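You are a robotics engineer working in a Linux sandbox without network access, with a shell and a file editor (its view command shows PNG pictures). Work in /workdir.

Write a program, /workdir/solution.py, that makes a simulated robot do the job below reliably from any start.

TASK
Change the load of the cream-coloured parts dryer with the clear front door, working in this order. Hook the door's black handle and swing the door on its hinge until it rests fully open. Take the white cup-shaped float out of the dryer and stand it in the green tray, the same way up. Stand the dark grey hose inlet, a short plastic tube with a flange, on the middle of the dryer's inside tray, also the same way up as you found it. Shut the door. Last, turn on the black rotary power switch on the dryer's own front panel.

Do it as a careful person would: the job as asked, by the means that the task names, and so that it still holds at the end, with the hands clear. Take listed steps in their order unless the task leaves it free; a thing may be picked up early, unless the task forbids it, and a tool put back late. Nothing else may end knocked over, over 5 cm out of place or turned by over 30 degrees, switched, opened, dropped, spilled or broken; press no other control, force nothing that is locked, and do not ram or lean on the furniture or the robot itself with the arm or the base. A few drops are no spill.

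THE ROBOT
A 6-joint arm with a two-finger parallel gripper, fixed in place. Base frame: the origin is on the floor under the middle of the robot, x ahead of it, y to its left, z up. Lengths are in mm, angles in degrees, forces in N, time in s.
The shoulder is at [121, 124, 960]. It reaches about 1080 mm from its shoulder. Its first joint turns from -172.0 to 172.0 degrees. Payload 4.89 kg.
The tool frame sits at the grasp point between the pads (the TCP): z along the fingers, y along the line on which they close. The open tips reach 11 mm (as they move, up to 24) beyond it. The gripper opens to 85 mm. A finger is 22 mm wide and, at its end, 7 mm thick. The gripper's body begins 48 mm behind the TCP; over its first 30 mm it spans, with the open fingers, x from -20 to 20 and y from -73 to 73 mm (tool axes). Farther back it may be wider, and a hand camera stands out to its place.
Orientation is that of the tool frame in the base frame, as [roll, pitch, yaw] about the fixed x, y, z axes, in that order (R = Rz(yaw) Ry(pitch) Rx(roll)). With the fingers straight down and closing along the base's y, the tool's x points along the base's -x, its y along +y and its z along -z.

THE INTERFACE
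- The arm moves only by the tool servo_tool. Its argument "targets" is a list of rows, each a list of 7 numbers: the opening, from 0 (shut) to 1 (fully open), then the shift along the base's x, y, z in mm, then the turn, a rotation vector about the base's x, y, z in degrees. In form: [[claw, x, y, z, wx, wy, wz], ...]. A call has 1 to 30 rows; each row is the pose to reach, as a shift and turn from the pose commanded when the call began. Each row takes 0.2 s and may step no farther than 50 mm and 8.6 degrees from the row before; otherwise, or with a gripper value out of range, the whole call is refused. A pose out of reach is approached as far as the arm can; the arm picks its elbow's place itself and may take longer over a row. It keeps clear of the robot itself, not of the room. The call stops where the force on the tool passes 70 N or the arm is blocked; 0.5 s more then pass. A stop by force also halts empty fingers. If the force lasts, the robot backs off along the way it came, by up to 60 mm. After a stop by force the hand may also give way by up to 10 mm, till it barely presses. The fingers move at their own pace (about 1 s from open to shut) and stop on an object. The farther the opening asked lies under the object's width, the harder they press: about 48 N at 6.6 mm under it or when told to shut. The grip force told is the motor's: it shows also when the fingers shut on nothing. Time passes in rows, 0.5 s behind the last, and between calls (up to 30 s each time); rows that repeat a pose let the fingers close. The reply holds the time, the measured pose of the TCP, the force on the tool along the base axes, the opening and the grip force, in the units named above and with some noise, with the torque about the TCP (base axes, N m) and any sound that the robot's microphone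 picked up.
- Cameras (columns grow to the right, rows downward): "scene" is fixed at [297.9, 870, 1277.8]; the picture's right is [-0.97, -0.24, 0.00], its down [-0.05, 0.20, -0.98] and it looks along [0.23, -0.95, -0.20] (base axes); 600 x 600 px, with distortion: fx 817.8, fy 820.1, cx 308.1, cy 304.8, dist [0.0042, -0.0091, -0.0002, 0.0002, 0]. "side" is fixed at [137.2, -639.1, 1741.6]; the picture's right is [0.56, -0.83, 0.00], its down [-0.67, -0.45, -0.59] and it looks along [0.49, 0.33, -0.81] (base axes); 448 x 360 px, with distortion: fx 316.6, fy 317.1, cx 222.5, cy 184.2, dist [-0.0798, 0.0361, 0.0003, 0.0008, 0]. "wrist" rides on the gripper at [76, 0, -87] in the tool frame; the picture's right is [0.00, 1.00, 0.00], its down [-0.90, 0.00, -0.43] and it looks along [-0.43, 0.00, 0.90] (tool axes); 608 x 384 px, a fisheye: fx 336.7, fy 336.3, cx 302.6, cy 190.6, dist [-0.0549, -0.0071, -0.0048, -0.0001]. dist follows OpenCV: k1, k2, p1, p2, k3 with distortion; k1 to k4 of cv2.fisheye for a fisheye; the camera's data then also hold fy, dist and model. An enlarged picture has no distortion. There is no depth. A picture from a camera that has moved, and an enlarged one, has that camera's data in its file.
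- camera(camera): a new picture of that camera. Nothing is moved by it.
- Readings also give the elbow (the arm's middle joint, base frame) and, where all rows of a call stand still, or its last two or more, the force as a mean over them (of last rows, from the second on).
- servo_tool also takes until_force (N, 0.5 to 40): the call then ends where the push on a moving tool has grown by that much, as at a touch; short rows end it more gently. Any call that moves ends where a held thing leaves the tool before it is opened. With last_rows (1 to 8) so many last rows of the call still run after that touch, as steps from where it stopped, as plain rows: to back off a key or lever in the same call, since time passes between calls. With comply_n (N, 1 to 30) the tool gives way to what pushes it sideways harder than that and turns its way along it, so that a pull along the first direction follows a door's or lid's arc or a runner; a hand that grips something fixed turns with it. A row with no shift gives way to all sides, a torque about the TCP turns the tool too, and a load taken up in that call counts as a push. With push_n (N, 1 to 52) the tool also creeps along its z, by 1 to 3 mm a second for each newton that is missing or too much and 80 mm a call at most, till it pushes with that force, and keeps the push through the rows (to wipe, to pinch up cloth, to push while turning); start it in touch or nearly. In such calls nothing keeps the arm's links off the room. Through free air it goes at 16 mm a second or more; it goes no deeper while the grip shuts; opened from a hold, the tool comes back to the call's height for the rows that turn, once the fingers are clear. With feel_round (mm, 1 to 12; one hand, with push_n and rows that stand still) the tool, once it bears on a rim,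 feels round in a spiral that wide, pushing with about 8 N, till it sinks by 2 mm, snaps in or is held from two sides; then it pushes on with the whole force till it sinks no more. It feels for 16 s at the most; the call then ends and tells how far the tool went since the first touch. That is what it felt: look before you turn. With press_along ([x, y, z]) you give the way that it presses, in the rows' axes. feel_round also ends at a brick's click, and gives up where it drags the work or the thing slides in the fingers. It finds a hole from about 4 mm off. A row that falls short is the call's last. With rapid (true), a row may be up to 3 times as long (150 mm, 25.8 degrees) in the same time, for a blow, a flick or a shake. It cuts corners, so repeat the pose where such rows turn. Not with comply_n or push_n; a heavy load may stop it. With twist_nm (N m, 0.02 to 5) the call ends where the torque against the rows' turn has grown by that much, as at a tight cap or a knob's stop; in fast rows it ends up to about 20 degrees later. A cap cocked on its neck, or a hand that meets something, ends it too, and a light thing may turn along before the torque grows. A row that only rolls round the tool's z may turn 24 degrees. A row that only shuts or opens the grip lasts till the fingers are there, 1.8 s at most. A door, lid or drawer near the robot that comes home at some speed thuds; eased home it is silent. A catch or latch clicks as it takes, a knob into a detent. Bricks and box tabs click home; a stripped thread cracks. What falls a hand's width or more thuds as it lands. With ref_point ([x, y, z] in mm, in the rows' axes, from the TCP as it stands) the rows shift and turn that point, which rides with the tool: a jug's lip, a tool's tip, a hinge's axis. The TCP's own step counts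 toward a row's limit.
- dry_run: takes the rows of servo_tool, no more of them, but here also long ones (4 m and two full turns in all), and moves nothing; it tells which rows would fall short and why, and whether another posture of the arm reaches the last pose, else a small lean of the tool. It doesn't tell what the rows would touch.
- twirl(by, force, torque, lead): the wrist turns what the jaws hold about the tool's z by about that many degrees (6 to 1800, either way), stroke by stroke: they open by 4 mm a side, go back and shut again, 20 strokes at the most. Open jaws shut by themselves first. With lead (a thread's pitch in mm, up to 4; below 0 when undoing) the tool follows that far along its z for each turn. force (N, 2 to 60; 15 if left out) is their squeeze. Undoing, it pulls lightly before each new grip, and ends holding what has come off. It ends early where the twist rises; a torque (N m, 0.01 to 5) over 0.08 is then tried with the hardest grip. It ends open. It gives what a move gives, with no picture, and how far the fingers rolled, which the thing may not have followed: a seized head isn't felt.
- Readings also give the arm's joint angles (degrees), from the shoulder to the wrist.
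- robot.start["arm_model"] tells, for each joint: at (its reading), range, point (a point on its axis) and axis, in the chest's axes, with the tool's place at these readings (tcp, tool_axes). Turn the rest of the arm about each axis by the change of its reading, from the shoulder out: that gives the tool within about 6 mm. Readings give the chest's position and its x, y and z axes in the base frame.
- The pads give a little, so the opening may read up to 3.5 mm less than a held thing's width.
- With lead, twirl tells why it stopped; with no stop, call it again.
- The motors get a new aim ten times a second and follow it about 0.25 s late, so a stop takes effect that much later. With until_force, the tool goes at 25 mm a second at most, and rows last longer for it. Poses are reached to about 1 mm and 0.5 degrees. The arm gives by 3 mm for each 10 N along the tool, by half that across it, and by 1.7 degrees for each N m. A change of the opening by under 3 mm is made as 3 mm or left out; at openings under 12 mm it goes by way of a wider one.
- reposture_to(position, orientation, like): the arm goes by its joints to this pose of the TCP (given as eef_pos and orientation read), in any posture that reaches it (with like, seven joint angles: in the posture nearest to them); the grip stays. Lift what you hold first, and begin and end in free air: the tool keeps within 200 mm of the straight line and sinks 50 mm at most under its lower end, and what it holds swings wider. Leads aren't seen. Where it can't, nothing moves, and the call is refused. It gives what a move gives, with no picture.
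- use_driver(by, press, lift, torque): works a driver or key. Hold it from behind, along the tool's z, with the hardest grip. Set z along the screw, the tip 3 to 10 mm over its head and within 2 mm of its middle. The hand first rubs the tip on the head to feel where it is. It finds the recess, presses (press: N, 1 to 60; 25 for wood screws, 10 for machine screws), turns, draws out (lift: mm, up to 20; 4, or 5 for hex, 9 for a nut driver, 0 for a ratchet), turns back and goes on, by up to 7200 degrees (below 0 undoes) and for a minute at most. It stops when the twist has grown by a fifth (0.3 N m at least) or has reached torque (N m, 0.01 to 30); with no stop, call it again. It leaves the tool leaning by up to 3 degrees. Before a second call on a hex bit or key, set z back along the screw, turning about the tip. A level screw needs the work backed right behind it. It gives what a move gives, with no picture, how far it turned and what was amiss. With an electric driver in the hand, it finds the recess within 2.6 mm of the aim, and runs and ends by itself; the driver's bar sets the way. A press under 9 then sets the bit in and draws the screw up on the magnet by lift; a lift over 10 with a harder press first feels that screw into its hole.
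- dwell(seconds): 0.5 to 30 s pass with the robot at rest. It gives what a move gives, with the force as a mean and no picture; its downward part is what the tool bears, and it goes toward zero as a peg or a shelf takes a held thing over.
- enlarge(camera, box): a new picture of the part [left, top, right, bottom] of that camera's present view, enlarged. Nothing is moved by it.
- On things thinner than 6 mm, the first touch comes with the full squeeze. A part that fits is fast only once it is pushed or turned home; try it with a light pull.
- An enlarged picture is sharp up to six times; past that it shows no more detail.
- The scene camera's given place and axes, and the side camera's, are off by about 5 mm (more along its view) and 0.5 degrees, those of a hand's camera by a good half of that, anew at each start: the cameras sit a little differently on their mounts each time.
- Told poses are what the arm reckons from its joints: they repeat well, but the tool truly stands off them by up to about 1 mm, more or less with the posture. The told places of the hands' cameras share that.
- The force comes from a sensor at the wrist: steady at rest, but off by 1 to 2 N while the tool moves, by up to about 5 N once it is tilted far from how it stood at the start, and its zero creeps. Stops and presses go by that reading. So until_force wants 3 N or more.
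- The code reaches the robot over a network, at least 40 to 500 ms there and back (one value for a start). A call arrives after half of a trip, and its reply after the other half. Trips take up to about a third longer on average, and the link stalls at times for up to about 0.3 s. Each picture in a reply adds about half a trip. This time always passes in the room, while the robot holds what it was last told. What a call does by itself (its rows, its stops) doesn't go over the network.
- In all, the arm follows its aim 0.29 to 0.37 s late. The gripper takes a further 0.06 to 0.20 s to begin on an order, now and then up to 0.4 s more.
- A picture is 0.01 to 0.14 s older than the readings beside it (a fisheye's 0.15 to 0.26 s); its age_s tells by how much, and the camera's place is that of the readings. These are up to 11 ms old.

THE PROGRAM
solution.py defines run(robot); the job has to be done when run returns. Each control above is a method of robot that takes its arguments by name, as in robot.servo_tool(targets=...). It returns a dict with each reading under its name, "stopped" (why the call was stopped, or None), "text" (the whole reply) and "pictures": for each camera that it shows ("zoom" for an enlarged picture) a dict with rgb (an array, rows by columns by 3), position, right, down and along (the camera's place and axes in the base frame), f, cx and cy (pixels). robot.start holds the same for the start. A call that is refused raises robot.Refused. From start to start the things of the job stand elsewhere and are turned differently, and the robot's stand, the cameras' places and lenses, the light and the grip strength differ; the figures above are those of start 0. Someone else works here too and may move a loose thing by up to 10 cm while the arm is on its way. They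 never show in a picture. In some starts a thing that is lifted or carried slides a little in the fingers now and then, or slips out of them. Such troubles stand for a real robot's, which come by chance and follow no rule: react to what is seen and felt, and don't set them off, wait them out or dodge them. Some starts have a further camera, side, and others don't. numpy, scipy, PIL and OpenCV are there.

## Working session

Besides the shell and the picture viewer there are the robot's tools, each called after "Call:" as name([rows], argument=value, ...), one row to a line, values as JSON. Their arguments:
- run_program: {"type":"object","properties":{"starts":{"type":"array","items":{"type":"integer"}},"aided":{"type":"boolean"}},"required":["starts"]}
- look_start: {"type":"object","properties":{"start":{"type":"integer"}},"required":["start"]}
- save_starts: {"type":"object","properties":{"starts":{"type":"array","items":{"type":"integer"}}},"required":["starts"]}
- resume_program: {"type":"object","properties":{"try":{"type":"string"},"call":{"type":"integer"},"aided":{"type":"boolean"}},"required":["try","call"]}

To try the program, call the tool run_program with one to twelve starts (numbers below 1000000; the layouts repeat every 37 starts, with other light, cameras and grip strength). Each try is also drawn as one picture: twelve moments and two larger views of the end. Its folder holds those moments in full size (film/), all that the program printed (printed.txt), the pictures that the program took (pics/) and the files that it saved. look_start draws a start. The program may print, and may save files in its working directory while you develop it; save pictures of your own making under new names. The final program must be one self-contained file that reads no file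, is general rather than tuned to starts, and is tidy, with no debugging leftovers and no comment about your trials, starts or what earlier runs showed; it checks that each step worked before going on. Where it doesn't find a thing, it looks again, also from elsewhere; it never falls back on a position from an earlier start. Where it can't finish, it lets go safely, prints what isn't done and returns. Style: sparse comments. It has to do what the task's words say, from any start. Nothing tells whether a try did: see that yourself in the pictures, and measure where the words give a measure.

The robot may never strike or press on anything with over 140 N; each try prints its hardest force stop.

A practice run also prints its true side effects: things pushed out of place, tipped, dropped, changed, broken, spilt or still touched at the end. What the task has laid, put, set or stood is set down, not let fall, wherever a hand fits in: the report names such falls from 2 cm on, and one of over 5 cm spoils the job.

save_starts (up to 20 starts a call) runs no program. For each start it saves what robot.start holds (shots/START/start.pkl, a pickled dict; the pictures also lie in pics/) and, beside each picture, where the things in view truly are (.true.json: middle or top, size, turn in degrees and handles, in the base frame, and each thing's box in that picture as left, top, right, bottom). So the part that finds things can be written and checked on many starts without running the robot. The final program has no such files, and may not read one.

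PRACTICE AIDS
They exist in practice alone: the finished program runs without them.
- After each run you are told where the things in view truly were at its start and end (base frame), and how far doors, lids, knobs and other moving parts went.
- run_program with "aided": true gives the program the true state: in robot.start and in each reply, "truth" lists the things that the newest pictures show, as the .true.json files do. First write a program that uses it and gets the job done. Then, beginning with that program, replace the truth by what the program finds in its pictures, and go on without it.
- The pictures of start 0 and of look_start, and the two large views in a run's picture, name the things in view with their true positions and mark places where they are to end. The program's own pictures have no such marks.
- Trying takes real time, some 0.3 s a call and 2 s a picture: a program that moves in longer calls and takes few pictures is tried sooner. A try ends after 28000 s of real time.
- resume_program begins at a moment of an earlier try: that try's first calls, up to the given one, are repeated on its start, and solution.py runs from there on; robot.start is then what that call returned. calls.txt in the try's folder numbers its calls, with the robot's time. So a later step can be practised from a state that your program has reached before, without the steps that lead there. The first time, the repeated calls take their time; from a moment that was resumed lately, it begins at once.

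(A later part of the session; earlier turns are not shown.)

```bash
cd /workdir/dev; ls; wc -l src/*.py; cat src/a_head.py src/b_kin.py src/c_arm.py
```

```text
common.py
dbg.py
door_search.py
e1.py
e2.py
e3.py
e4.py
ed.py
holds.py
lib0.py
m_scene0.jpg
m_scene12.jpg
m_scene24.jpg
m_scene36.jpg
m_side0.jpg
m_side20.jpg
m_wrist0.jpg
m_wrist15.jpg
m_wrist30.jpg
mm.py
mont.py
plan_test.py
rect.py
src
summ.py
t.py
t_bundle.py
t_coarse.py
t_door.py
t_fine.py
t_part.py
t_tray.py
v.jpg
  101 src/a_head.py
  152 src/b_kin.py
  147 src/c_arm.py
  144 src/d_view.py
   99 src/e_dryer.py
  127 src/f_things.py
  143 src/g_plan.py
  181 src/h_job.py
 1094 total
"""Changes the load of the parts dryer and switches it on.

Once the dryer is found, all poses are in its frame: the origin lies on the floor under the door's
hinge, x runs along the front towards the control panel, y into the dryer, z up (mm, degrees).
"""
import copy
import itertools
from dataclasses import dataclass

import cv2
import numpy as np
from scipy import ndimage, optimize
from scipy.spatial import cKDTree
from scipy.spatial.transform import Rotation

X, Y, Z = np.eye(3)

BENCH_Z = 800.0
BENCH_EDGE = -320.0
HANDLE = np.array([270.0, -36.0, 968.0])
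DOOR_OPEN = 110.0
PANEL_Y = 15.0
SWITCH = np.array([326.0, PANEL_Y, 936.0])
BUTTON = np.array([401.0, 6.0, 936.0])
SHELF = np.array([140.0, 106.0, 862.0])
DRYER_FLOOR = 850.0
TRAY_OUTER = np.array([105.0, 85.0])
TRAY_INNER = np.array([88.0, 68.0])
TRAY_FLOOR, TRAY_RIM = 808.0, 850.0
SEAT_PLAY = np.array([3.0, 3.0, 4.0, 0.3, 0.3, 0.3])
CELL = 4.0
JAW = 85.0
CARRY_Z = 875.0
PORCH_Y = -80.0


@dataclass(frozen=True)
class Part:
    """A round part. Its outline and the rims that show as edges are (radius, height) pairs."""

    name: str
    outline: tuple
    rims: tuple
    radius: float
    foot_radius: float
    height: float
    grip_height: float
    squeeze: float
    opening: float


FLOAT = Part("float", outline=((26, 0), (28.5, 3), (28.8, 49), (26, 52)), rims=((27.5, 1), (28.8, 49), (26, 52)),
             radius=28.5, foot_radius=28.5, height=52, grip_height=14, squeeze=52, opening=85)
INLET = Part("hose inlet", outline=((35, 0), (35, 5), (21.3, 6), (21.3, 42)),
             rims=((34.6, 2.5), (21.3, 42), (18.3, 42), (18.3, 0)),
             radius=21.3, foot_radius=35, height=42, grip_height=11, squeeze=45, opening=78)


class Failed(Exception):
    """A step could not be done."""


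# ---------------------------------------------------------------- geometry

def unit(v):
    v = np.asarray(v, float)
    return v / np.maximum(np.linalg.norm(v, axis=-1, keepdims=True), 1e-9)


def turn(axis, angle):
    return Rotation.from_rotvec(unit(axis) * angle, degrees=True).as_matrix()


def rotvec(axes):
    return Rotation.from_matrix(axes).as_rotvec(degrees=True)


def bearing(v):
    return float(np.degrees(np.arctan2(v[1], v[0])))


def level(heading):
    return turn(Z, heading) @ X


def aim(heading, pitch, roll=0.0):
    """Tool axes that point along heading, pitch below level; at roll 0 the camera is on top."""
    return turn(Z, heading) @ turn(Y, 90 + pitch) @ turn(Z, 180 + roll)


def densify(poses, step=20.0, sweep=4.0):
    """Straight legs through the given (position, axes) poses, cut into small steps."""
    out = [poses[0]]
    for (p0, r0), (p1, r1) in zip(poses, poses[1:]):
        w = rotvec(r1 @ r0.T)
        angle = np.linalg.norm(w)
        n = int(max(1, np.ceil(np.linalg.norm(p1 - p0) / step), np.ceil(angle / sweep)))
        out += [(p0 + (p1 - p0) * k / n, turn(w, angle * k / n) @ r0) for k in range(1, n + 1)]
    return out


class Kinematics:
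    """Closed-form model of the arm, elbow up. Joint vectors hold the six moving joints."""

    MOVING = [0, 1, 3, 4, 5, 6]

    def __init__(self, start):
        model = start["arm_model"]
        chest = np.array(start["chest position"])
        point = np.array(model["point"]) + chest
        axis = np.array(model["axis"])
        self.foot, self.facing = point[0], 0.0
        self.upper = np.linalg.norm(np.cross(point[3] - point[1], axis[1]))
        self.fore = np.linalg.norm(np.cross(point[4] - point[3], axis[1]))
        self.offset = (point[5] - point[0]) @ axis[1]
        self.link = (point[5] - point[6]) @ axis[5]
        self.hand = (model["tcp"] + chest - point[5]) @ axis[6]
        self.low, self.high = np.array(model["range"])[self.MOVING].T
        self.high[2] = 155.0  # folded further, the wrist meets the robot's base
        self.low[0], self.high[0] = -104.0, 104.0  # swung further, the arm meets the mast behind it

    def forward(self, joints):
        """Tool positions and axes, and the arm's outer links as (start, end) pairs."""
        q = np.radians(np.atleast_2d(joints)).T[:, :, None]
        swing = q[0] + np.radians(self.facing)
        out = np.cos(swing) * X + np.sin(swing) * Y
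        side = np.cross(Z, out)

        def tilted(angle):
            return np.sin(angle) * out + np.cos(angle) * Z

        elbow = self.foot + self.upper * tilted(q[1])
        wrist = elbow + self.fore * tilted(q[1] + q[2])
        link = tilted(q[1] + q[2] - q[3] + np.pi / 2)
        corner = wrist + self.offset * side
        centre = corner + self.link * link
        z = np.sin(q[4]) * np.cross(side, link) + np.cos(q[4]) * side
        x = -np.cos(q[5]) * link - np.sin(q[5]) * np.cross(z, link)
        links = [(elbow + 7 * side, wrist + 7 * side), (wrist - 18 * side, corner),
                 (corner - 24 * link, centre)]
        return centre + self.hand * z, np.stack([x, np.cross(z, x), z], -1), links

    def inverse(self, poses, flip):
        """Joints along a run of poses, or None if it leaves the reach or a joint's range."""
        axes = np.array([r for _, r in poses])
        x, z = axes[:, :, 0], axes[:, :, 2]
        centre = np.array([p for p, _ in poses]) - self.hand * z - self.foot
        radius = np.hypot(centre[:, 0], centre[:, 1])
        if radius.min() < self.offset + 40:
            return None
        swing = np.arctan2(centre[:, 1], centre[:, 0]) - np.arcsin(self.offset / radius)
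        out = np.cos(swing)[:, None] * X + np.sin(swing)[:, None] * Y
        side = np.cross(Z, out)
        bend = flip * np.arccos(np.clip((z * side).sum(1), -1, 1))
        link = flip * unit(np.cross(z, side))
        wrist = centre - self.link * link
        far, high = (wrist * out).sum(1), wrist[:, 2]
        fold = (far ** 2 + high ** 2 - self.upper ** 2 - self.fore ** 2) / (2 * self.upper * self.fore)
        if np.abs(fold).max() > 0.96 or np.abs(np.sin(bend)).min() < 0.25:
            return None
        elbow = np.arccos(fold)
        lean = np.arctan2(far, high) - np.arctan2(self.fore * np.sin(elbow), self.upper + self.fore * fold)
        nod = lean + elbow + np.pi / 2 - np.arctan2((link * out).sum(1), link[:, 2])
        roll = np.arctan2(-(np.cross(z, link) * x).sum(1), -(link * x).sum(1))
        q = np.degrees(np.stack([swing - np.radians(self.facing), lean, elbow, nod, bend, roll], 1))
        middle = (self.low + self.high) / 2
        q = (q - middle + 180) % 360 - 180 + middle
        if (q < self.low + 1).any() or (q > self.high - 1).any() or (np.abs(np.diff(q, axis=0)) > 45).any():
            return None
        if ((q[:, 1] < -14) & (q[:, 0] > 15)).any():  # the elbow would meet the mast
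            return None
        return q


def fingertip(opening):
    """How far the fingertips reach beyond the TCP."""
    return 24 - 13 * min(opening / JAW, 1.0) ** 2.2


def hand_spheres(opening):
    """The gripper and its camera as rows of x, y, z, radius in the tool frame."""
    gap, tip, share = opening / 2, fingertip(opening), opening / JAW
    knuckle, heel = np.array([8, gap + 25, tip - 51]), np.array([8, 57 + 7 * share, -67 - 25 * share])
    quarter = [(7.5, gap + 3.5, tip - d, 4) for d in (3.5, 13, 24, 35)]
    quarter += [(4, gap + 9, tip - d, 4) for d in (10, 20, 30)]
    quarter += [(12, gap + 7, tip - 44, 7), (10, 15, -58, 10), (10, 0, -58, 10), (0, 22, -82, 20)]
    quarter += [(*(knuckle + k * (heel - knuckle)), 7) for k in np.linspace(0, 1, 5)]
    quarter += [(31 * np.cos(a), 31 * np.sin(a), -110, 8) for a in np.radians([0, 30, 60, 90])]
    spheres = [(i * x, j * y, z, r) for x, y, z, r in quarter for i in (-1, 1) for j in (-1, 1)]
    spheres += [(0, 0, -d, 41) for d in range(140, 270, 18)]
    spheres += [(x, y, z, 8) for y in (-10, 10) for x, z in ((-35, -91), (-53, -91), (-53, -105), (-53, -119))]
    spheres += [(x, y, z, 7) for y in (-9, 9) for x, z in ((70, -95), (84, -89), (90, -105), (76, -113), (52, -118))]
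    return np.unique(np.round(spheres, 2), axis=0)


class Box:
    """An obstacle. Gaps count by its weight: double where only its well-known height matters."""

    def __init__(self, low, high, origin=(0, 0, 0), yaw=0.0, weight=1.0):
        self.axes = turn(Z, yaw)
        self.middle = origin + self.axes @ np.add(low, high) / 2
        self.half = np.subtract(high, low) / 2
        self.weight = weight

    def distance(self, points):
        d = np.abs((points - self.middle) @ self.axes) - self.half
        return np.linalg.norm(np.maximum(d, 0), axis=-1) + np.minimum(d.max(-1), 0)


class Holed:
    """A box with an upright round hole in it."""

    def __init__(self, box, spot, radius):
        self.box, self.spot, self.radius, self.weight = box, spot[:2], radius, box.weight

    def distance(self, points):
        return np.maximum(self.box.distance(points), self.radius - np.linalg.norm(points[..., :2] - self.spot, axis=-1))


UNKNOWN = Box((-3000, -3000, 0), (3000, 3000, 1090))


def clutter(spot, radius):
    """Room for the things around a spot: low ones anywhere on the bench, tall ones at its back."""
    return [Holed(Box((-900, BENCH_EDGE + 20, 700), (1600, 600, 829), weight=2), spot, radius),
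            Holed(Box((460, -50, 700), (1600, 600, 1000)), spot, 170)]


def bench_boxes():
    """The bench, the dryer's shell with its controls, the machine next to it and the rack above."""
    return [Box((-900, BENCH_EDGE, 600), (1600, 600, BENCH_Z), weight=2),
            Box((0, 14, 800), (285, 290, DRYER_FLOOR)), Box((72, 38, 840), (208, 174, 864), weight=2),
            Box((0, 14, 800), (13, 290, 1085)), Box((267, 14, 800), (447, 290, 1085)),
            Box((0, 14, 1071), (285, 290, 1085)), Box((0, 245, 800), (285, 290, 1085)),
            Box((234, 14, 1044), (270, 45, 1075)),
            Box((308, -11, 918), (344, 15, 954)), Box((387, -2, 922), (415, 15, 950)),
            Box((-480, -12, 800), (-70, 290, 1025)), Box((-900, 250, 1330), (1600, 600, 2000))]


def door_boxes(angle, handle=True):
    boxes = [Box((0, -1, 853), (281, 12, 1084), yaw=-angle)]
    if handle:
        return boxes + [Box((264, -42, 907), (276, 0, 1029), yaw=-angle)]
    return boxes + [Box((264, -42, z - 6), (276, 0, z + 6), yaw=-angle) for z in (913, 1023)]


def tray_boxes(tray):
    (a, b), (c, d), at = TRAY_OUTER, TRAY_INNER, (tray[0], tray[1], 0)
    walls = [(-a, -b, a, -d), (-a, d, a, b), (-a, -b, -c, b), (c, -b, a, b)]
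    return ([Box((x0, y0, BENCH_Z), (x1, y1, TRAY_RIM), at, tray[2]) for x0, y0, x1, y1 in walls]
            + [Box((-a, -b, BENCH_Z), (a, b, TRAY_FLOOR), at, tray[2])])


# ---------------------------------------------------------------- motion

class Arm:
    """The robot, read and moved in a work frame that starts out as the base frame."""

    def __init__(self, robot):
        self.robot = robot
        self.model = Kinematics(robot.start)
        self.origin, self.axes = np.zeros(3), np.eye(3)
        self.reply = robot.start
        self.opening = JAW
        self.seat = np.zeros(6)
        self.target = self.pose

    def reframe(self, x, y, yaw):
        """Moves the work frame to the given place in the present one."""
        shift, axes = np.array([x, y, 0.0]), turn(Z, yaw)
        self.origin, self.axes = self.origin + self.axes @ shift, self.axes @ axes
        self.model.foot = (self.model.foot - shift) @ axes
        self.model.facing -= yaw
        self.target = self.pose

    @property
    def pose(self):
        axes = Rotation.from_euler("xyz", self.reply["orientation"], degrees=True).as_matrix()
        return (self.reply["eef_pos"] - self.origin) @ self.axes, self.axes.T @ axes

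    @property
    def joints(self):
        return np.array(self.reply["joint angles"])[Kinematics.MOVING]

    @property
    def flip(self):
        return 1 if self.joints[4] > 0 else -1

    @property
    def force(self):
        return np.array(self.reply.get("mean force", self.reply["ft_force"])) @ self.axes

    @property
    def width(self):
        return self.reply["gripper_width"]

    def follow(self, poses, step=30.0, sweep=8.0, rest=0, loaded=False, **options):
        """Moves through the poses; False if stopped. Under load the hand lags behind its target."""
        if not loaded:
            self.target = self.pose
        path = densify([self.target] + list(poses), step, sweep)
        path = path[1:] + path[-1:] * rest
        for first in range(0, len(path), 30):
            part, (p0, r0) = path[first:first + 30], self.target
            rows = [[self.opening / JAW, *(self.axes @ (p - p0)), *(self.axes @ rotvec(r @ r0.T))] for p, r in part]
            self.reply = self.robot.servo_tool(targets=np.array(rows).tolist(), **options)
            self.target = part[-1]
            if self.reply["stopped"] or "out of reach" in self.reply["text"]:
                self.target = self.pose
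                return False
        return True

    def move(self, poses, **options):
        if not self.follow(poses, **options):
            raise Failed(f"the arm was stopped on its way ({self.reply['stopped'] or 'out of reach'})")

    def jaws(self, opening, **options):
        self.opening = float(np.clip(opening, 0, JAW))
        self.follow([], rest=3, **options)

    def clearance(self, joints, obstacles, spheres=None):
        """The least gap between the obstacles and the hand or the outer links, per posture."""
        spheres = hand_spheres(self.opening) if spheres is None else spheres
        position, axes, links = self.model.forward(joints)
        hand = position[:, None] + spheres[:, :3] @ axes.transpose(0, 2, 1)
        limbs = np.stack([a + k * (b - a) for a, b in links for k in np.linspace(0, 1, 9)], 1)
        points = np.concatenate([hand, limbs], 1)
        radii = np.r_[spheres[:, 3], np.full(limbs.shape[1], 50.0)]
        return np.min([o.weight * (o.distance(points) - radii).min(1) for o in obstacles], 0)

    def route(self, goal, obstacles, flip, spheres=None):
        """A clear way to a pose: lifted at its ends if need be, and by the joints in between."""
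        def lifts(pose, flip):
            for back, up in ((0, 0), (0, 70), (70, 70), (0, 160), (90, 180), (0, 260), (120, 280)):
                poses = densify([pose, (pose[0] - back * Y + up * Z, pose[1])]) if up else [pose]
                joints = self.model.inverse(poses, flip)
                if joints is not None:
                    yield back + up, joints

        starts = [(0, self.joints[None])] + [lift for lift in lifts(self.pose, self.flip) if lift[0]]
        ends = list(lifts(goal, flip))
        best, best_spare = None, -20.0
        for (_, a), (_, b) in sorted(itertools.product(starts, ends), key=lambda c: c[0][0] + c[1][0]):
            count = int(np.abs(b[-1] - a[-1]).max() / 3) + 2
            joints = np.concatenate([a[:-1], np.linspace(a[-1], b[-1], count), b[-2::-1]])
            position, axes, _ = self.model.forward(joints)
            gaps = self.clearance(joints, obstacles, spheres)
            wanted = np.minimum(*(gaps[i] - 2 + 0.1 * np.linalg.norm(position - position[i], axis=1) for i in (0, -1)))
            spare = (gaps - np.minimum(wanted, 35)).min()
            if spare > best_spare and gaps.min() > min(5, gaps[0] - 2, gaps[-1] - 2):
                best, best_spare = joints, spare
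            if best_spare >= 0:
                break
        return best

    def follow_joints(self, joints, end=None):
        path = list(zip(*self.model.forward(joints)[:2]))
        rows = [self.pose]
        for pose, following in zip(path, path[1:]):
            if (np.linalg.norm(following[0] - rows[-1][0]) > 40
                    or np.linalg.norm(rotvec(following[1] @ rows[-1][1].T)) > 8.2):
                rows.append(pose)
        self.move(rows[1:] + [end or path[-1]], step=45, sweep=8.4)

    def travel(self, goal, obstacles, flip=1, spheres=None):
        joints = self.route(goal, obstacles, flip, spheres)
        if joints is None:
            raise Failed("there is no clear way for the arm")
        if flip != self.flip:  # only a move by the joints takes the wrist through its straight posture
            before, joints = joints[joints[:, 4] * flip < -14], joints[joints[:, 4] * flip > 14]
            self.follow_joints(before)
            position, axes, _ = self.model.forward(joints[0])
            self.reply = self.robot.reposture_to(
                position=(self.origin + self.axes @ position[0]).tolist(),
                orientation=Rotation.from_matrix(self.axes @ axes[0]).as_euler("xyz", degrees=True).tolist(),
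                like=np.insert(joints[0], 2, 0.0).tolist())
            if np.abs(self.joints - joints[0]).max() > 10:
                raise Failed("the wrist did not turn over")
        self.follow_joints(joints[1:], goal)

    def rate(self, poses, obstacles, spheres, flip=1):
        """The least gap along straight legs through the poses, and the joints; -inf if out of reach."""
        joints = self.model.inverse(densify(poses), flip)
        if joints is None:
            return -np.inf, None
        return self.clearance(joints, obstacles, spheres).min(), joints

    def picture(self, camera="wrist"):
        self.reply = self.robot.dwell(seconds=0.5)  # pictures are older than their readings
        return self.robot.camera(camera=camera)["pictures"][camera]

    def view(self, picture):
        return View(picture, self.origin, self.axes)

    def look(self):
        view = self.view(self.picture()).remounted(self.seat)
        cover_fingers(view, self.pose, self.width)
        return view
```

```bash
cd /workdir/dev; cat src/d_view.py src/e_dryer.py src/f_things.py
```

```text
# ---------------------------------------------------------------- vision

class View:
    """A picture in logarithmic colours, with its camera's place in a work frame."""

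    def __init__(self, picture, origin=np.zeros(3), axes=np.eye(3)):
        self.image = np.log(np.asarray(picture["rgb"], np.float32) + 16)
        self.grey = self.image.mean(2)
        self.green = self.image[..., 1] - (self.image[..., 0] + self.image[..., 2]) / 2
        self.veil, self.slopes = np.zeros_like(self.grey), {}
        self.position = (picture["position"] - origin) @ axes
        self.axes = axes.T @ np.stack([picture["right"], picture["down"], picture["along"]], 1)
        self.focal = np.array([picture["f"], picture.get("fy", picture["f"])])
        self.middle = np.array([picture["cx"], picture["cy"]])
        self.fisheye = picture.get("model") == "fisheye"
        self.dist = np.array(picture.get("dist", np.zeros(5)), float)

    def remounted(self, error):
        """The view with its camera shifted and turned by error (six numbers, in its own axes)."""
        view = copy.copy(self)
        view.position = self.position + self.axes @ error[:3]
        view.axes = self.axes @ turn(error[3:], np.linalg.norm(error[3:]))
        return view

    def cover(self, spheres):
        """Marks the part of the picture that the spheres span as unseen."""
        corners = (spheres[:, None, :3] + spheres[:, None, 3:] * np.r_[np.eye(3), -np.eye(3)]).reshape(-1, 3)
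        pixels = self.project(corners)
        cv2.fillConvexPoly(self.veil, cv2.convexHull(pixels[pixels[:, 0] > -999].astype(np.int32)), np.nan)

    def soft(self, image, sigma):
        return blur(image, sigma) + (self.veil if image.ndim == 2 else self.veil[..., None])

    def scale(self, point):
        return self.focal[0] / np.linalg.norm(point - self.position, axis=-1)

    def project(self, points):
        local = (np.asarray(points, float) - self.position) @ self.axes
        flat = local[..., :2] / np.maximum(local[..., 2:], 1e-3)
        r, k = np.maximum(np.hypot(flat[..., :1], flat[..., 1:]), 1e-9), self.dist
        if self.fisheye:
            t = np.arctan(r)
            flat = flat * t * np.polyval([*k[::-1], 1], t * t) / r
        else:
            flat = flat * np.polyval([k[4], k[1], k[0], 1], np.minimum(r * r, 1.5))
        return np.where(r < 1.75, flat * self.focal + self.middle, -1e3)

    def rays(self, pixels):
        flat = ((np.asarray(pixels, float) - self.middle) / self.focal).reshape(-1, 1, 2)
        undistort = cv2.fisheye.undistortPoints if self.fisheye else cv2.undistortPoints
        flat = undistort(flat, np.eye(3), self.dist)[:, 0]
        return unit(np.c_[flat, np.ones(len(flat))]) @ self.axes.T

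    def sample(self, points, image):
        return lookup(image, self.project(points))

    def across(self, points, tangents):
        """The pixels of edge points, and unit steps to the right of the edges as they run in the picture."""
        pixels = self.project(points)
        return pixels, unit(self.project(points + 0.5 * tangents) - pixels)[..., ::-1] * (-1, 1)


def lookup(image, pixels):
    """The picture's values at the pixels; NaN outside it."""
    flat = pixels.reshape(-1, 2).astype(np.float32)
    rows = np.pad(flat, ((0, -len(flat) % 1024), (0, 0))).reshape(-1, 1024, 2)
    values = cv2.remap(image, rows, None, cv2.INTER_LINEAR, borderValue=(np.nan,) * 4)
    return values.reshape((-1,) + image.shape[2:])[:len(flat)].reshape(pixels.shape[:-1] + image.shape[2:])


def blur(image, sigma):
    return cv2.GaussianBlur(image, (0, 0), sigma)


def peaks(score, count, spacing):
    """The indices of the highest local maxima."""
    found = np.argwhere((score == ndimage.maximum_filter(score, spacing)) & (score > score.min()))
    return found[np.argsort(-score[tuple(found.T)])[:count]]


def polish(score, start, steps, rounds=3):
    """Climbs from start in ever smaller steps; score rates many rows of values at once."""
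    values, steps = np.array(start, float), np.array(steps, float)
    moves = np.array(list(itertools.product(*[(0, -1, 1) if step else (0,) for step in steps])))
    for _ in range(8 * rounds):
        scores = score(values + moves * steps)
        values = values + moves[scores.argmax()] * steps
        if scores.argmax() == 0:
            steps, rounds = steps / 2, rounds - 1
        if not rounds:
            break
    return scores.max(), values


def mean_seen(values, least=0.5):
    """Means along the last axis without the NaNs, marked down where too small a share is left."""
    return np.nansum(values, -1) / np.maximum(np.isfinite(values).sum(-1), least * values.shape[-1])


def edge_fit(view, points, tangents, sigma):
    """How well the picture's colours change across, and not along, each edge point: -1 to 1."""
    if sigma not in view.slopes:
        dx, dy = (cv2.Sobel(blur(view.image, sigma), -1, *order, scale=sigma / 8) for order in ((1, 0), (0, 1)))
        xx, xy, yy = (dx * dx).sum(2), (dx * dy).sum(2), (dy * dy).sum(2)
        view.slopes[sigma] = np.dstack([xx - yy, 2 * xy]) / (xx + yy + 0.03 ** 2 + view.veil)[..., None]
    pixels, normals = view.across(points, tangents)
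    slopes = lookup(view.slopes[sigma], pixels)
    return slopes[..., 0] * (2 * normals[..., 0] ** 2 - 1) + slopes[..., 1] * 2 * normals.prod(-1)


def nearest_edges(image, pixels, normals, reach):
    """The steepest fall of brightness along each normal, as its pixel and whether it is a clear one."""
    steps = np.arange(-reach - 1, reach + 1.1, 0.5)
    profiles = lookup(image, pixels[:, None] + steps[:, None] * normals[:, None])
    fall = np.nan_to_num(profiles[:, :-2] - profiles[:, 2:])
    best = fall[:, 1:-1].argmax(1) + 1
    before, peak, after = (fall[np.arange(len(fall)), best + k] for k in (-1, 0, 1))
    offset = steps[best + 1] + np.clip(0.25 * (after - before) / np.maximum(2 * peak - before - after, 1e-6), -0.5, 0.5)
    clear = (peak > 0.04) & (peak >= np.maximum(before, after)) & np.isfinite(profiles).all(1)
    return pixels + offset[:, None] * normals, clear


def polyline(corners, step):
    """Points along straight edges, and their tangents."""
    corners = np.asarray(corners, float)
    edges = [(a + (b - a) * (k + 0.5) / n, unit(b - a)) for a, b in zip(corners, corners[1:])
             for n in [max(int(np.linalg.norm(b - a) / step), 1)] for k in range(n)]
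    return np.array(edges)


def placed(points, x, y, yaw):
    return points @ turn(Z, yaw).T + (x, y, 0)


def cover_fingers(view, pose, opening):
    spheres = hand_spheres(opening)
    spheres = spheres[np.abs(spheres[:, 0]) < 20]
    depth = fingertip(opening) - spheres[:, 2]
    groups = [(side * spheres[:, 1] > opening / 2) & (depth < 46) for side in (-1, 1)]
    groups += [(side * spheres[:, 1] >= 0) & (depth > 42) & (depth < 100) for side in (-1, 1)]
    for group in groups:
        view.cover(np.c_[pose[0] + spheres[group, :3] @ pose[1].T, spheres[group, 3] + 3])


NAME_PLATE = (304, 1059.5, 428, 1074.5)
DISPLAY = (308, 1012, 424, 1050)
LAMPS = [(u, 997.0) for u in np.linspace(311.5, 420.5, 4)]


def panel_pattern():
    """Points on the control panel and a blurred sketch of their colours."""
    u, z = np.meshgrid(np.arange(291, 444, 2.0), np.arange(826, 1080, 2.0))
    sketch = np.full(u.shape + (3,), (160, 142, 125), np.float32)
    for (u0, z0, u1, z1), colour in ((NAME_PLATE, (70, 76, 92)), (DISPLAY, 12), ((304, 914, 348, 958), 135)):
        sketch[(u > u0) & (u < u1) & (z > z0) & (z < z1)] = colour
    discs = [(SWITCH[::2], 15, 25), (BUTTON[::2], 13, (15, 125, 50))]
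    discs += [(lamp, 6.5, colour) for lamp, colour in zip(LAMPS, ((70, 45, 20), (20, 55, 28)) * 2)]
    for (u0, z0), radius, colour in discs:
        sketch[np.hypot(u - u0, z - z0) < radius] = colour
    proud = np.minimum(np.hypot(u - SWITCH[0], z - SWITCH[2]), np.hypot(u - BUTTON[0], z - BUTTON[2])) < 24
    points = np.stack([u, np.where(proud, BUTTON[1], PANEL_Y), z], -1)
    roof = np.mgrid[30:440:40, 50:260:50, 1082:1083].reshape(3, -1).T
    colours = np.r_[blur(np.log(sketch + 16), 2)[::3, ::3].reshape(-1, 3), np.log([(205, 195, 170)] * len(roof))]
    return np.r_[points[::3, ::3].reshape(-1, 3), roof], colours


def spot_dryer(view, robot_foot):
    """The best match for the control panel, tried at every green dot, as (likeness, (x, y, yaw))."""
    def likeness(places):
        seen = view.sample(np.array([placed(points, *place) for place in places]), image)
        shown = np.isfinite(seen[..., :1])
        count = np.maximum(shown.sum(1, keepdims=True), 1)
        a, b = np.nan_to_num(seen), pattern * shown
        a, b = (((c - c.sum(1, keepdims=True) / count) * shown).reshape(len(seen), -1) for c in (a, b))
        return (unit(a) * unit(b)).sum(1) * np.sqrt(count.ravel() / len(points))

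    def around(button, yaw):
        return (*(button - turn(Z, yaw) @ BUTTON)[:2], yaw)

    vivid = np.float32(2.5 * np.eye(3) - 0.5)
    points, pattern = panel_pattern()
    pattern, image = pattern @ vivid, blur(view.image, 1.0) @ vivid
    dots = np.max([blur(view.green, s) - blur(view.green, 2 * s) for s in (1.5, 3, 6, 12)], 0)
    places = []
    for ray in view.rays(peaks(dots, 60, 9)[:, ::-1]):
        button = view.position + ray * (BUTTON[2] - view.position[2]) / min(ray[2], -1e-3)
        if 250 < np.linalg.norm(button - robot_foot) < 1400:
            places += [(button, yaw) for yaw in range(0, 360, 6)
                       if ray @ level(yaw + 90) > 0.15 and unit(button - robot_foot) @ level(yaw + 90) > 0.5]
    if not places:
        return 0.0, None
    found = []
    for index in np.argsort(-likeness([around(*place) for place in places]))[:4]:
        button, yaw = places[index]
        for step in (6, 3, 3, 1.5):
            near = [(button + step * np.array([i, j, 0]), yaw + step * k)
                    for i, j, k in itertools.product((-1, 0, 1), repeat=3)]
            scores = likeness([around(*place) for place in near])
            button, yaw = near[scores.argmax()]
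        found.append((scores.max(), around(button, yaw)))
    return max(found)


def dryer_edges():
    """Edge points of the dryer's front with their tangents; the darker side lies to the right."""
    def frame(u0, z0, u1, z1, v):
        return polyline([(u0, v, z1), (u1, v, z1), (u1, v, z0), (u0, v, z0), (u0, v, z1)], 4)

    angles = np.linspace(0, 2 * np.pi, 13)
    lamps = [polyline(np.c_[u + 6.5 * np.sin(angles), np.full(13, PANEL_Y - 1.5), z + 6.5 * np.cos(angles)], 4)
             for u, z in LAMPS]
    return np.concatenate([frame(*NAME_PLATE, PANEL_Y), frame(*DISPLAY, PANEL_Y - 1), *lamps])


def fit_dryer(views, place):
    """Refines the dryer's place, and with it the wrist camera's seat, on the edges in wrist views.

    Gives both, and for each view the share of the panel's edges that were met.
    """
    def misses(values, matches):
        return [((view.remounted(values[3:]).project(placed(points, *values[:3])) - pixels) * normals).sum(1)
                for view, points, pixels, normals in matches]

    def residuals(values):
        miss = np.concatenate(misses(values, matches))
        return np.r_[0.5 * np.sign(miss) * np.sqrt(np.log1p((4 * miss / reach) ** 2)), values[3:] / SEAT_PLAY]

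    panel, plinth = dryer_edges(), polyline([(10, PANEL_Y, BENCH_Z), (436, PANEL_Y, BENCH_Z)], 6)
    layers = [(view, blur(np.exp(view.grey) / 120, 0.8), panel) for view in views]
    layers += [(view, blur(-3 * view.green, 1.2), plinth) for view in views]
    values = np.r_[place, np.zeros(6)]
    for reach in (10, 6, 3, 2):
        matches = []
        for view, image, edges in layers:
            pixels, normals = view.remounted(values[3:]).across(placed(edges[:, 0], *values[:3]),
                                                                placed(edges[:, 1], 0, 0, values[2]))
            pixels, clear = nearest_edges(image, pixels, normals, reach)
            matches.append((view, edges[clear, 0], pixels[clear], normals[clear]))
        values = optimize.least_squares(residuals, values, max_nfev=30).x
    met = [(np.abs(miss) < 1.5).sum() / len(panel) for miss in misses(values, matches)[:len(views)]]
    return values[:3], values[3:], met


def bench_grid(z):
    return np.moveaxis(np.mgrid[-200:1200:CELL, -400:200:CELL, z:z + 1][..., 0], 0, -1)


def mat_green(view):
    """How green the bench's mat shows to this camera."""
    green = view.sample(bench_grid(BENCH_Z)[:, 30:95], view.soft(view.green, 1.5))
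    return float(np.median(green[green > 0.1]))


def find_tray(view, mat):
    """The tray's x, y and yaw from its deeper green, or None."""
    def contrast(places):
        scores = []
        for place in places:
            points, inward = placed(rim[:, 0], *place), placed(np.cross(Z, rim[:, 1]), 0, 0, place[2])
            near = ((points - view.position) * inward).sum(1) > 0
            points[near, 2] = BENCH_Z + 3
            scores.append(np.nansum([view.sample(points + d * inward, deep) - view.sample(points - d * inward, deep)
                                     for d in (1.5, 4, 9)]))
        return np.array(scores)

    (a, b), deep = TRAY_OUTER, np.clip((view.soft(view.green, 1.0) / mat - 1.25) / 0.6, 0, 1)
    rim = polyline([(x, y, TRAY_RIM) for x, y in ((a, b), (-a, b), (-a, -b), (a, -b), (a, b))], 6)
    grid = bench_grid(TRAY_RIM - 10)
    plan = np.nan_to_num(view.sample(grid, deep), nan=0.2)
    patch, yaws, matches = np.moveaxis(np.mgrid[-40:41, -40:41, 0:1][..., 0], 0, -1) * CELL, range(0, 180, 6), []
    for yaw in yaws:
        depth = (np.abs(placed(patch, 0, 0, -yaw)[..., :2]) - TRAY_OUTER).max(-1)
        matches.append(cv2.filter2D(plan, -1, np.select([depth < -18, depth < 0, depth < 18], [0.2, 1, -0.7])))
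    k, i, j = np.unravel_index(np.argmax(matches), np.shape(matches))
    score, place = polish(contrast, (*grid[i, j, :2], yaws[k]), (6, 6, 3), 4)
    on_rim = view.sample(placed(rim[:, 0] + 7 * np.cross(Z, rim[:, 1]), *place), deep)
    return place if mean_seen(on_rim, 0.6) > 0.7 and score > 0.8 * len(rim) else None


def door_angle(view, angles):
    """The angle, of the given ones, at which the door's handle and frame fit best, and how well."""
    def fit(angles):
        eye = np.array([view.position @ turn(Z, -angle) for angle in angles[:, 0]])
        flank = 6 * unit(np.cross(Z, eye - HANDLE))[:, None]
        points = np.concatenate([bar[:, 0] + flank, bar[:, 0] - flank, frame[:, 0] + 0 * flank], 1)
        swings = np.array([turn(Z, angle) for angle in angles[:, 0]])
        edges = edge_fit(view, points @ swings, np.r_[bar[:, 1], bar[:, 1], frame[:, 1]] @ swings, 1.2)
        left, middle, right = (view.sample((bar[:, 0] + k * flank) @ swings, grey) for k in (-1.5, 0, 1.5))
        return (mean_seen(edges, 0.3) + mean_seen(np.tanh(4 * (np.minimum(left, right) - middle)), 0.3)) / 2

    bar, grey = polyline([HANDLE - 48 * Z, HANDLE + 48 * Z], 2), view.soft(view.grey, 1.2)
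    frame = polyline([(20, 0, 873), (261, 0, 873), (261, 0, 1064), (20, 0, 1064)], 8)
    angles = np.array(angles, float)[:, None]
    score, (angle,) = polish(fit, angles[fit(angles).argmax()], (0.5,))
    return angle, score


def part_fit(view, part, middles, ups, sigma):
    """How well the part's edges show in the view, for each row of middles and axes."""
    feet = middles - part.height / 2 * ups
    high = ((view.position - feet) * ups).sum(1)
    toward = view.position - feet - high[:, None] * ups
    far = np.linalg.norm(toward, axis=1)
    frames = np.stack([unit(toward), np.cross(ups, unit(toward)), ups], 1)

    ring = np.array([level(a) for a in range(0, 360, 12)])
    points = np.concatenate([radius * ring + height * Z for radius, height in part.rims])
    tangents = np.tile(np.cross(Z, ring), (len(part.rims), 1))
    graze = np.minimum(part.radius / np.maximum(far, 1), 1)[:, None]
    flanks = np.stack([part.radius * (graze * X + side * np.sqrt(1 - graze ** 2) * Y) + height * Z
                       for side in (-1, 1) for height in np.arange(8, part.height - 3, 4)], 1)
    points = np.concatenate([np.broadcast_to(points, (len(feet),) + points.shape), flanks], 1)
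    tangents = np.r_[tangents, [Z] * flanks.shape[1]]

    sight = unit((far[:, None] * X + high[:, None] * Z)[:, None] - points)
    weight = np.linalg.norm(np.cross(sight, tangents), axis=-1)
    radii, heights = np.transpose(part.outline)
    for distance in (3, 9, 18, 30, 45):
        x, y, z = np.moveaxis(points + distance * sight, -1, 0)
        weight[np.hypot(x, y) < np.interp(z, heights, radii, 0, 0) - 0.5] = 0
    fit = edge_fit(view, feet[:, None] + points @ frames, tangents @ frames, sigma)
    return np.nansum(fit * weight, 1) / np.maximum((np.isfinite(fit) * weight).sum(1), 0.7 * weight.sum(1))


@dataclass
class Sighting:
    part: Part
    middle: np.ndarray
    up: np.ndarray
    fit: float = 1.0

    @property
    def foot(self):
        return self.middle - self.part.height / 2 * self.up

    @property
    def upright(self):
        return self.up[2] > 0.98


def depth_in_tray(points, tray):
    """How far the points lie inside the tray's walls."""
    return (TRAY_INNER - np.abs((points - (*tray[:2], 0)) @ turn(Z, tray[2]))[..., :2]).min(-1)


def floor_under(points, tray):
    x, y = points[..., 0], points[..., 1]
    return np.select([np.abs(points - SHELF)[..., :2].max(-1) < 68, (x > 0) & (x < 280) & (y > PANEL_Y),
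                      depth_in_tray(points, tray) > 0], [SHELF[2], DRYER_FLOOR, TRAY_FLOOR], BENCH_Z)


def sharpness(view, point, size):
    """The blur, in pixels, that matches a size at the point."""
    return float(np.clip(np.round(2 * size * view.scale(point)) / 2, 1.0, 5.0))


def find_standing(view, part, spots, tray):
    def fit(rows, size):
        middles = np.c_[rows[:, :2], floor_under(rows, tray) + part.height / 2]
        return part_fit(view, part, middles, np.tile(Z, (len(rows), 1)), sharpness(view, middles.mean(0), size))

    scores, found = fit(spots, 2.0), []
    for _ in range(4):
        spot = spots[scores.argmax()]
        scores[np.linalg.norm(spots - spot, axis=1) < 9] = -1
        score, spot = polish(lambda rows: fit(rows, 0.8), spot, (1.5, 1.5, 0))
        found.append(Sighting(part, np.r_[spot[:2], floor_under(spot, tray) + part.height / 2], Z, score))
    return max(found, key=lambda s: s.fit)
```

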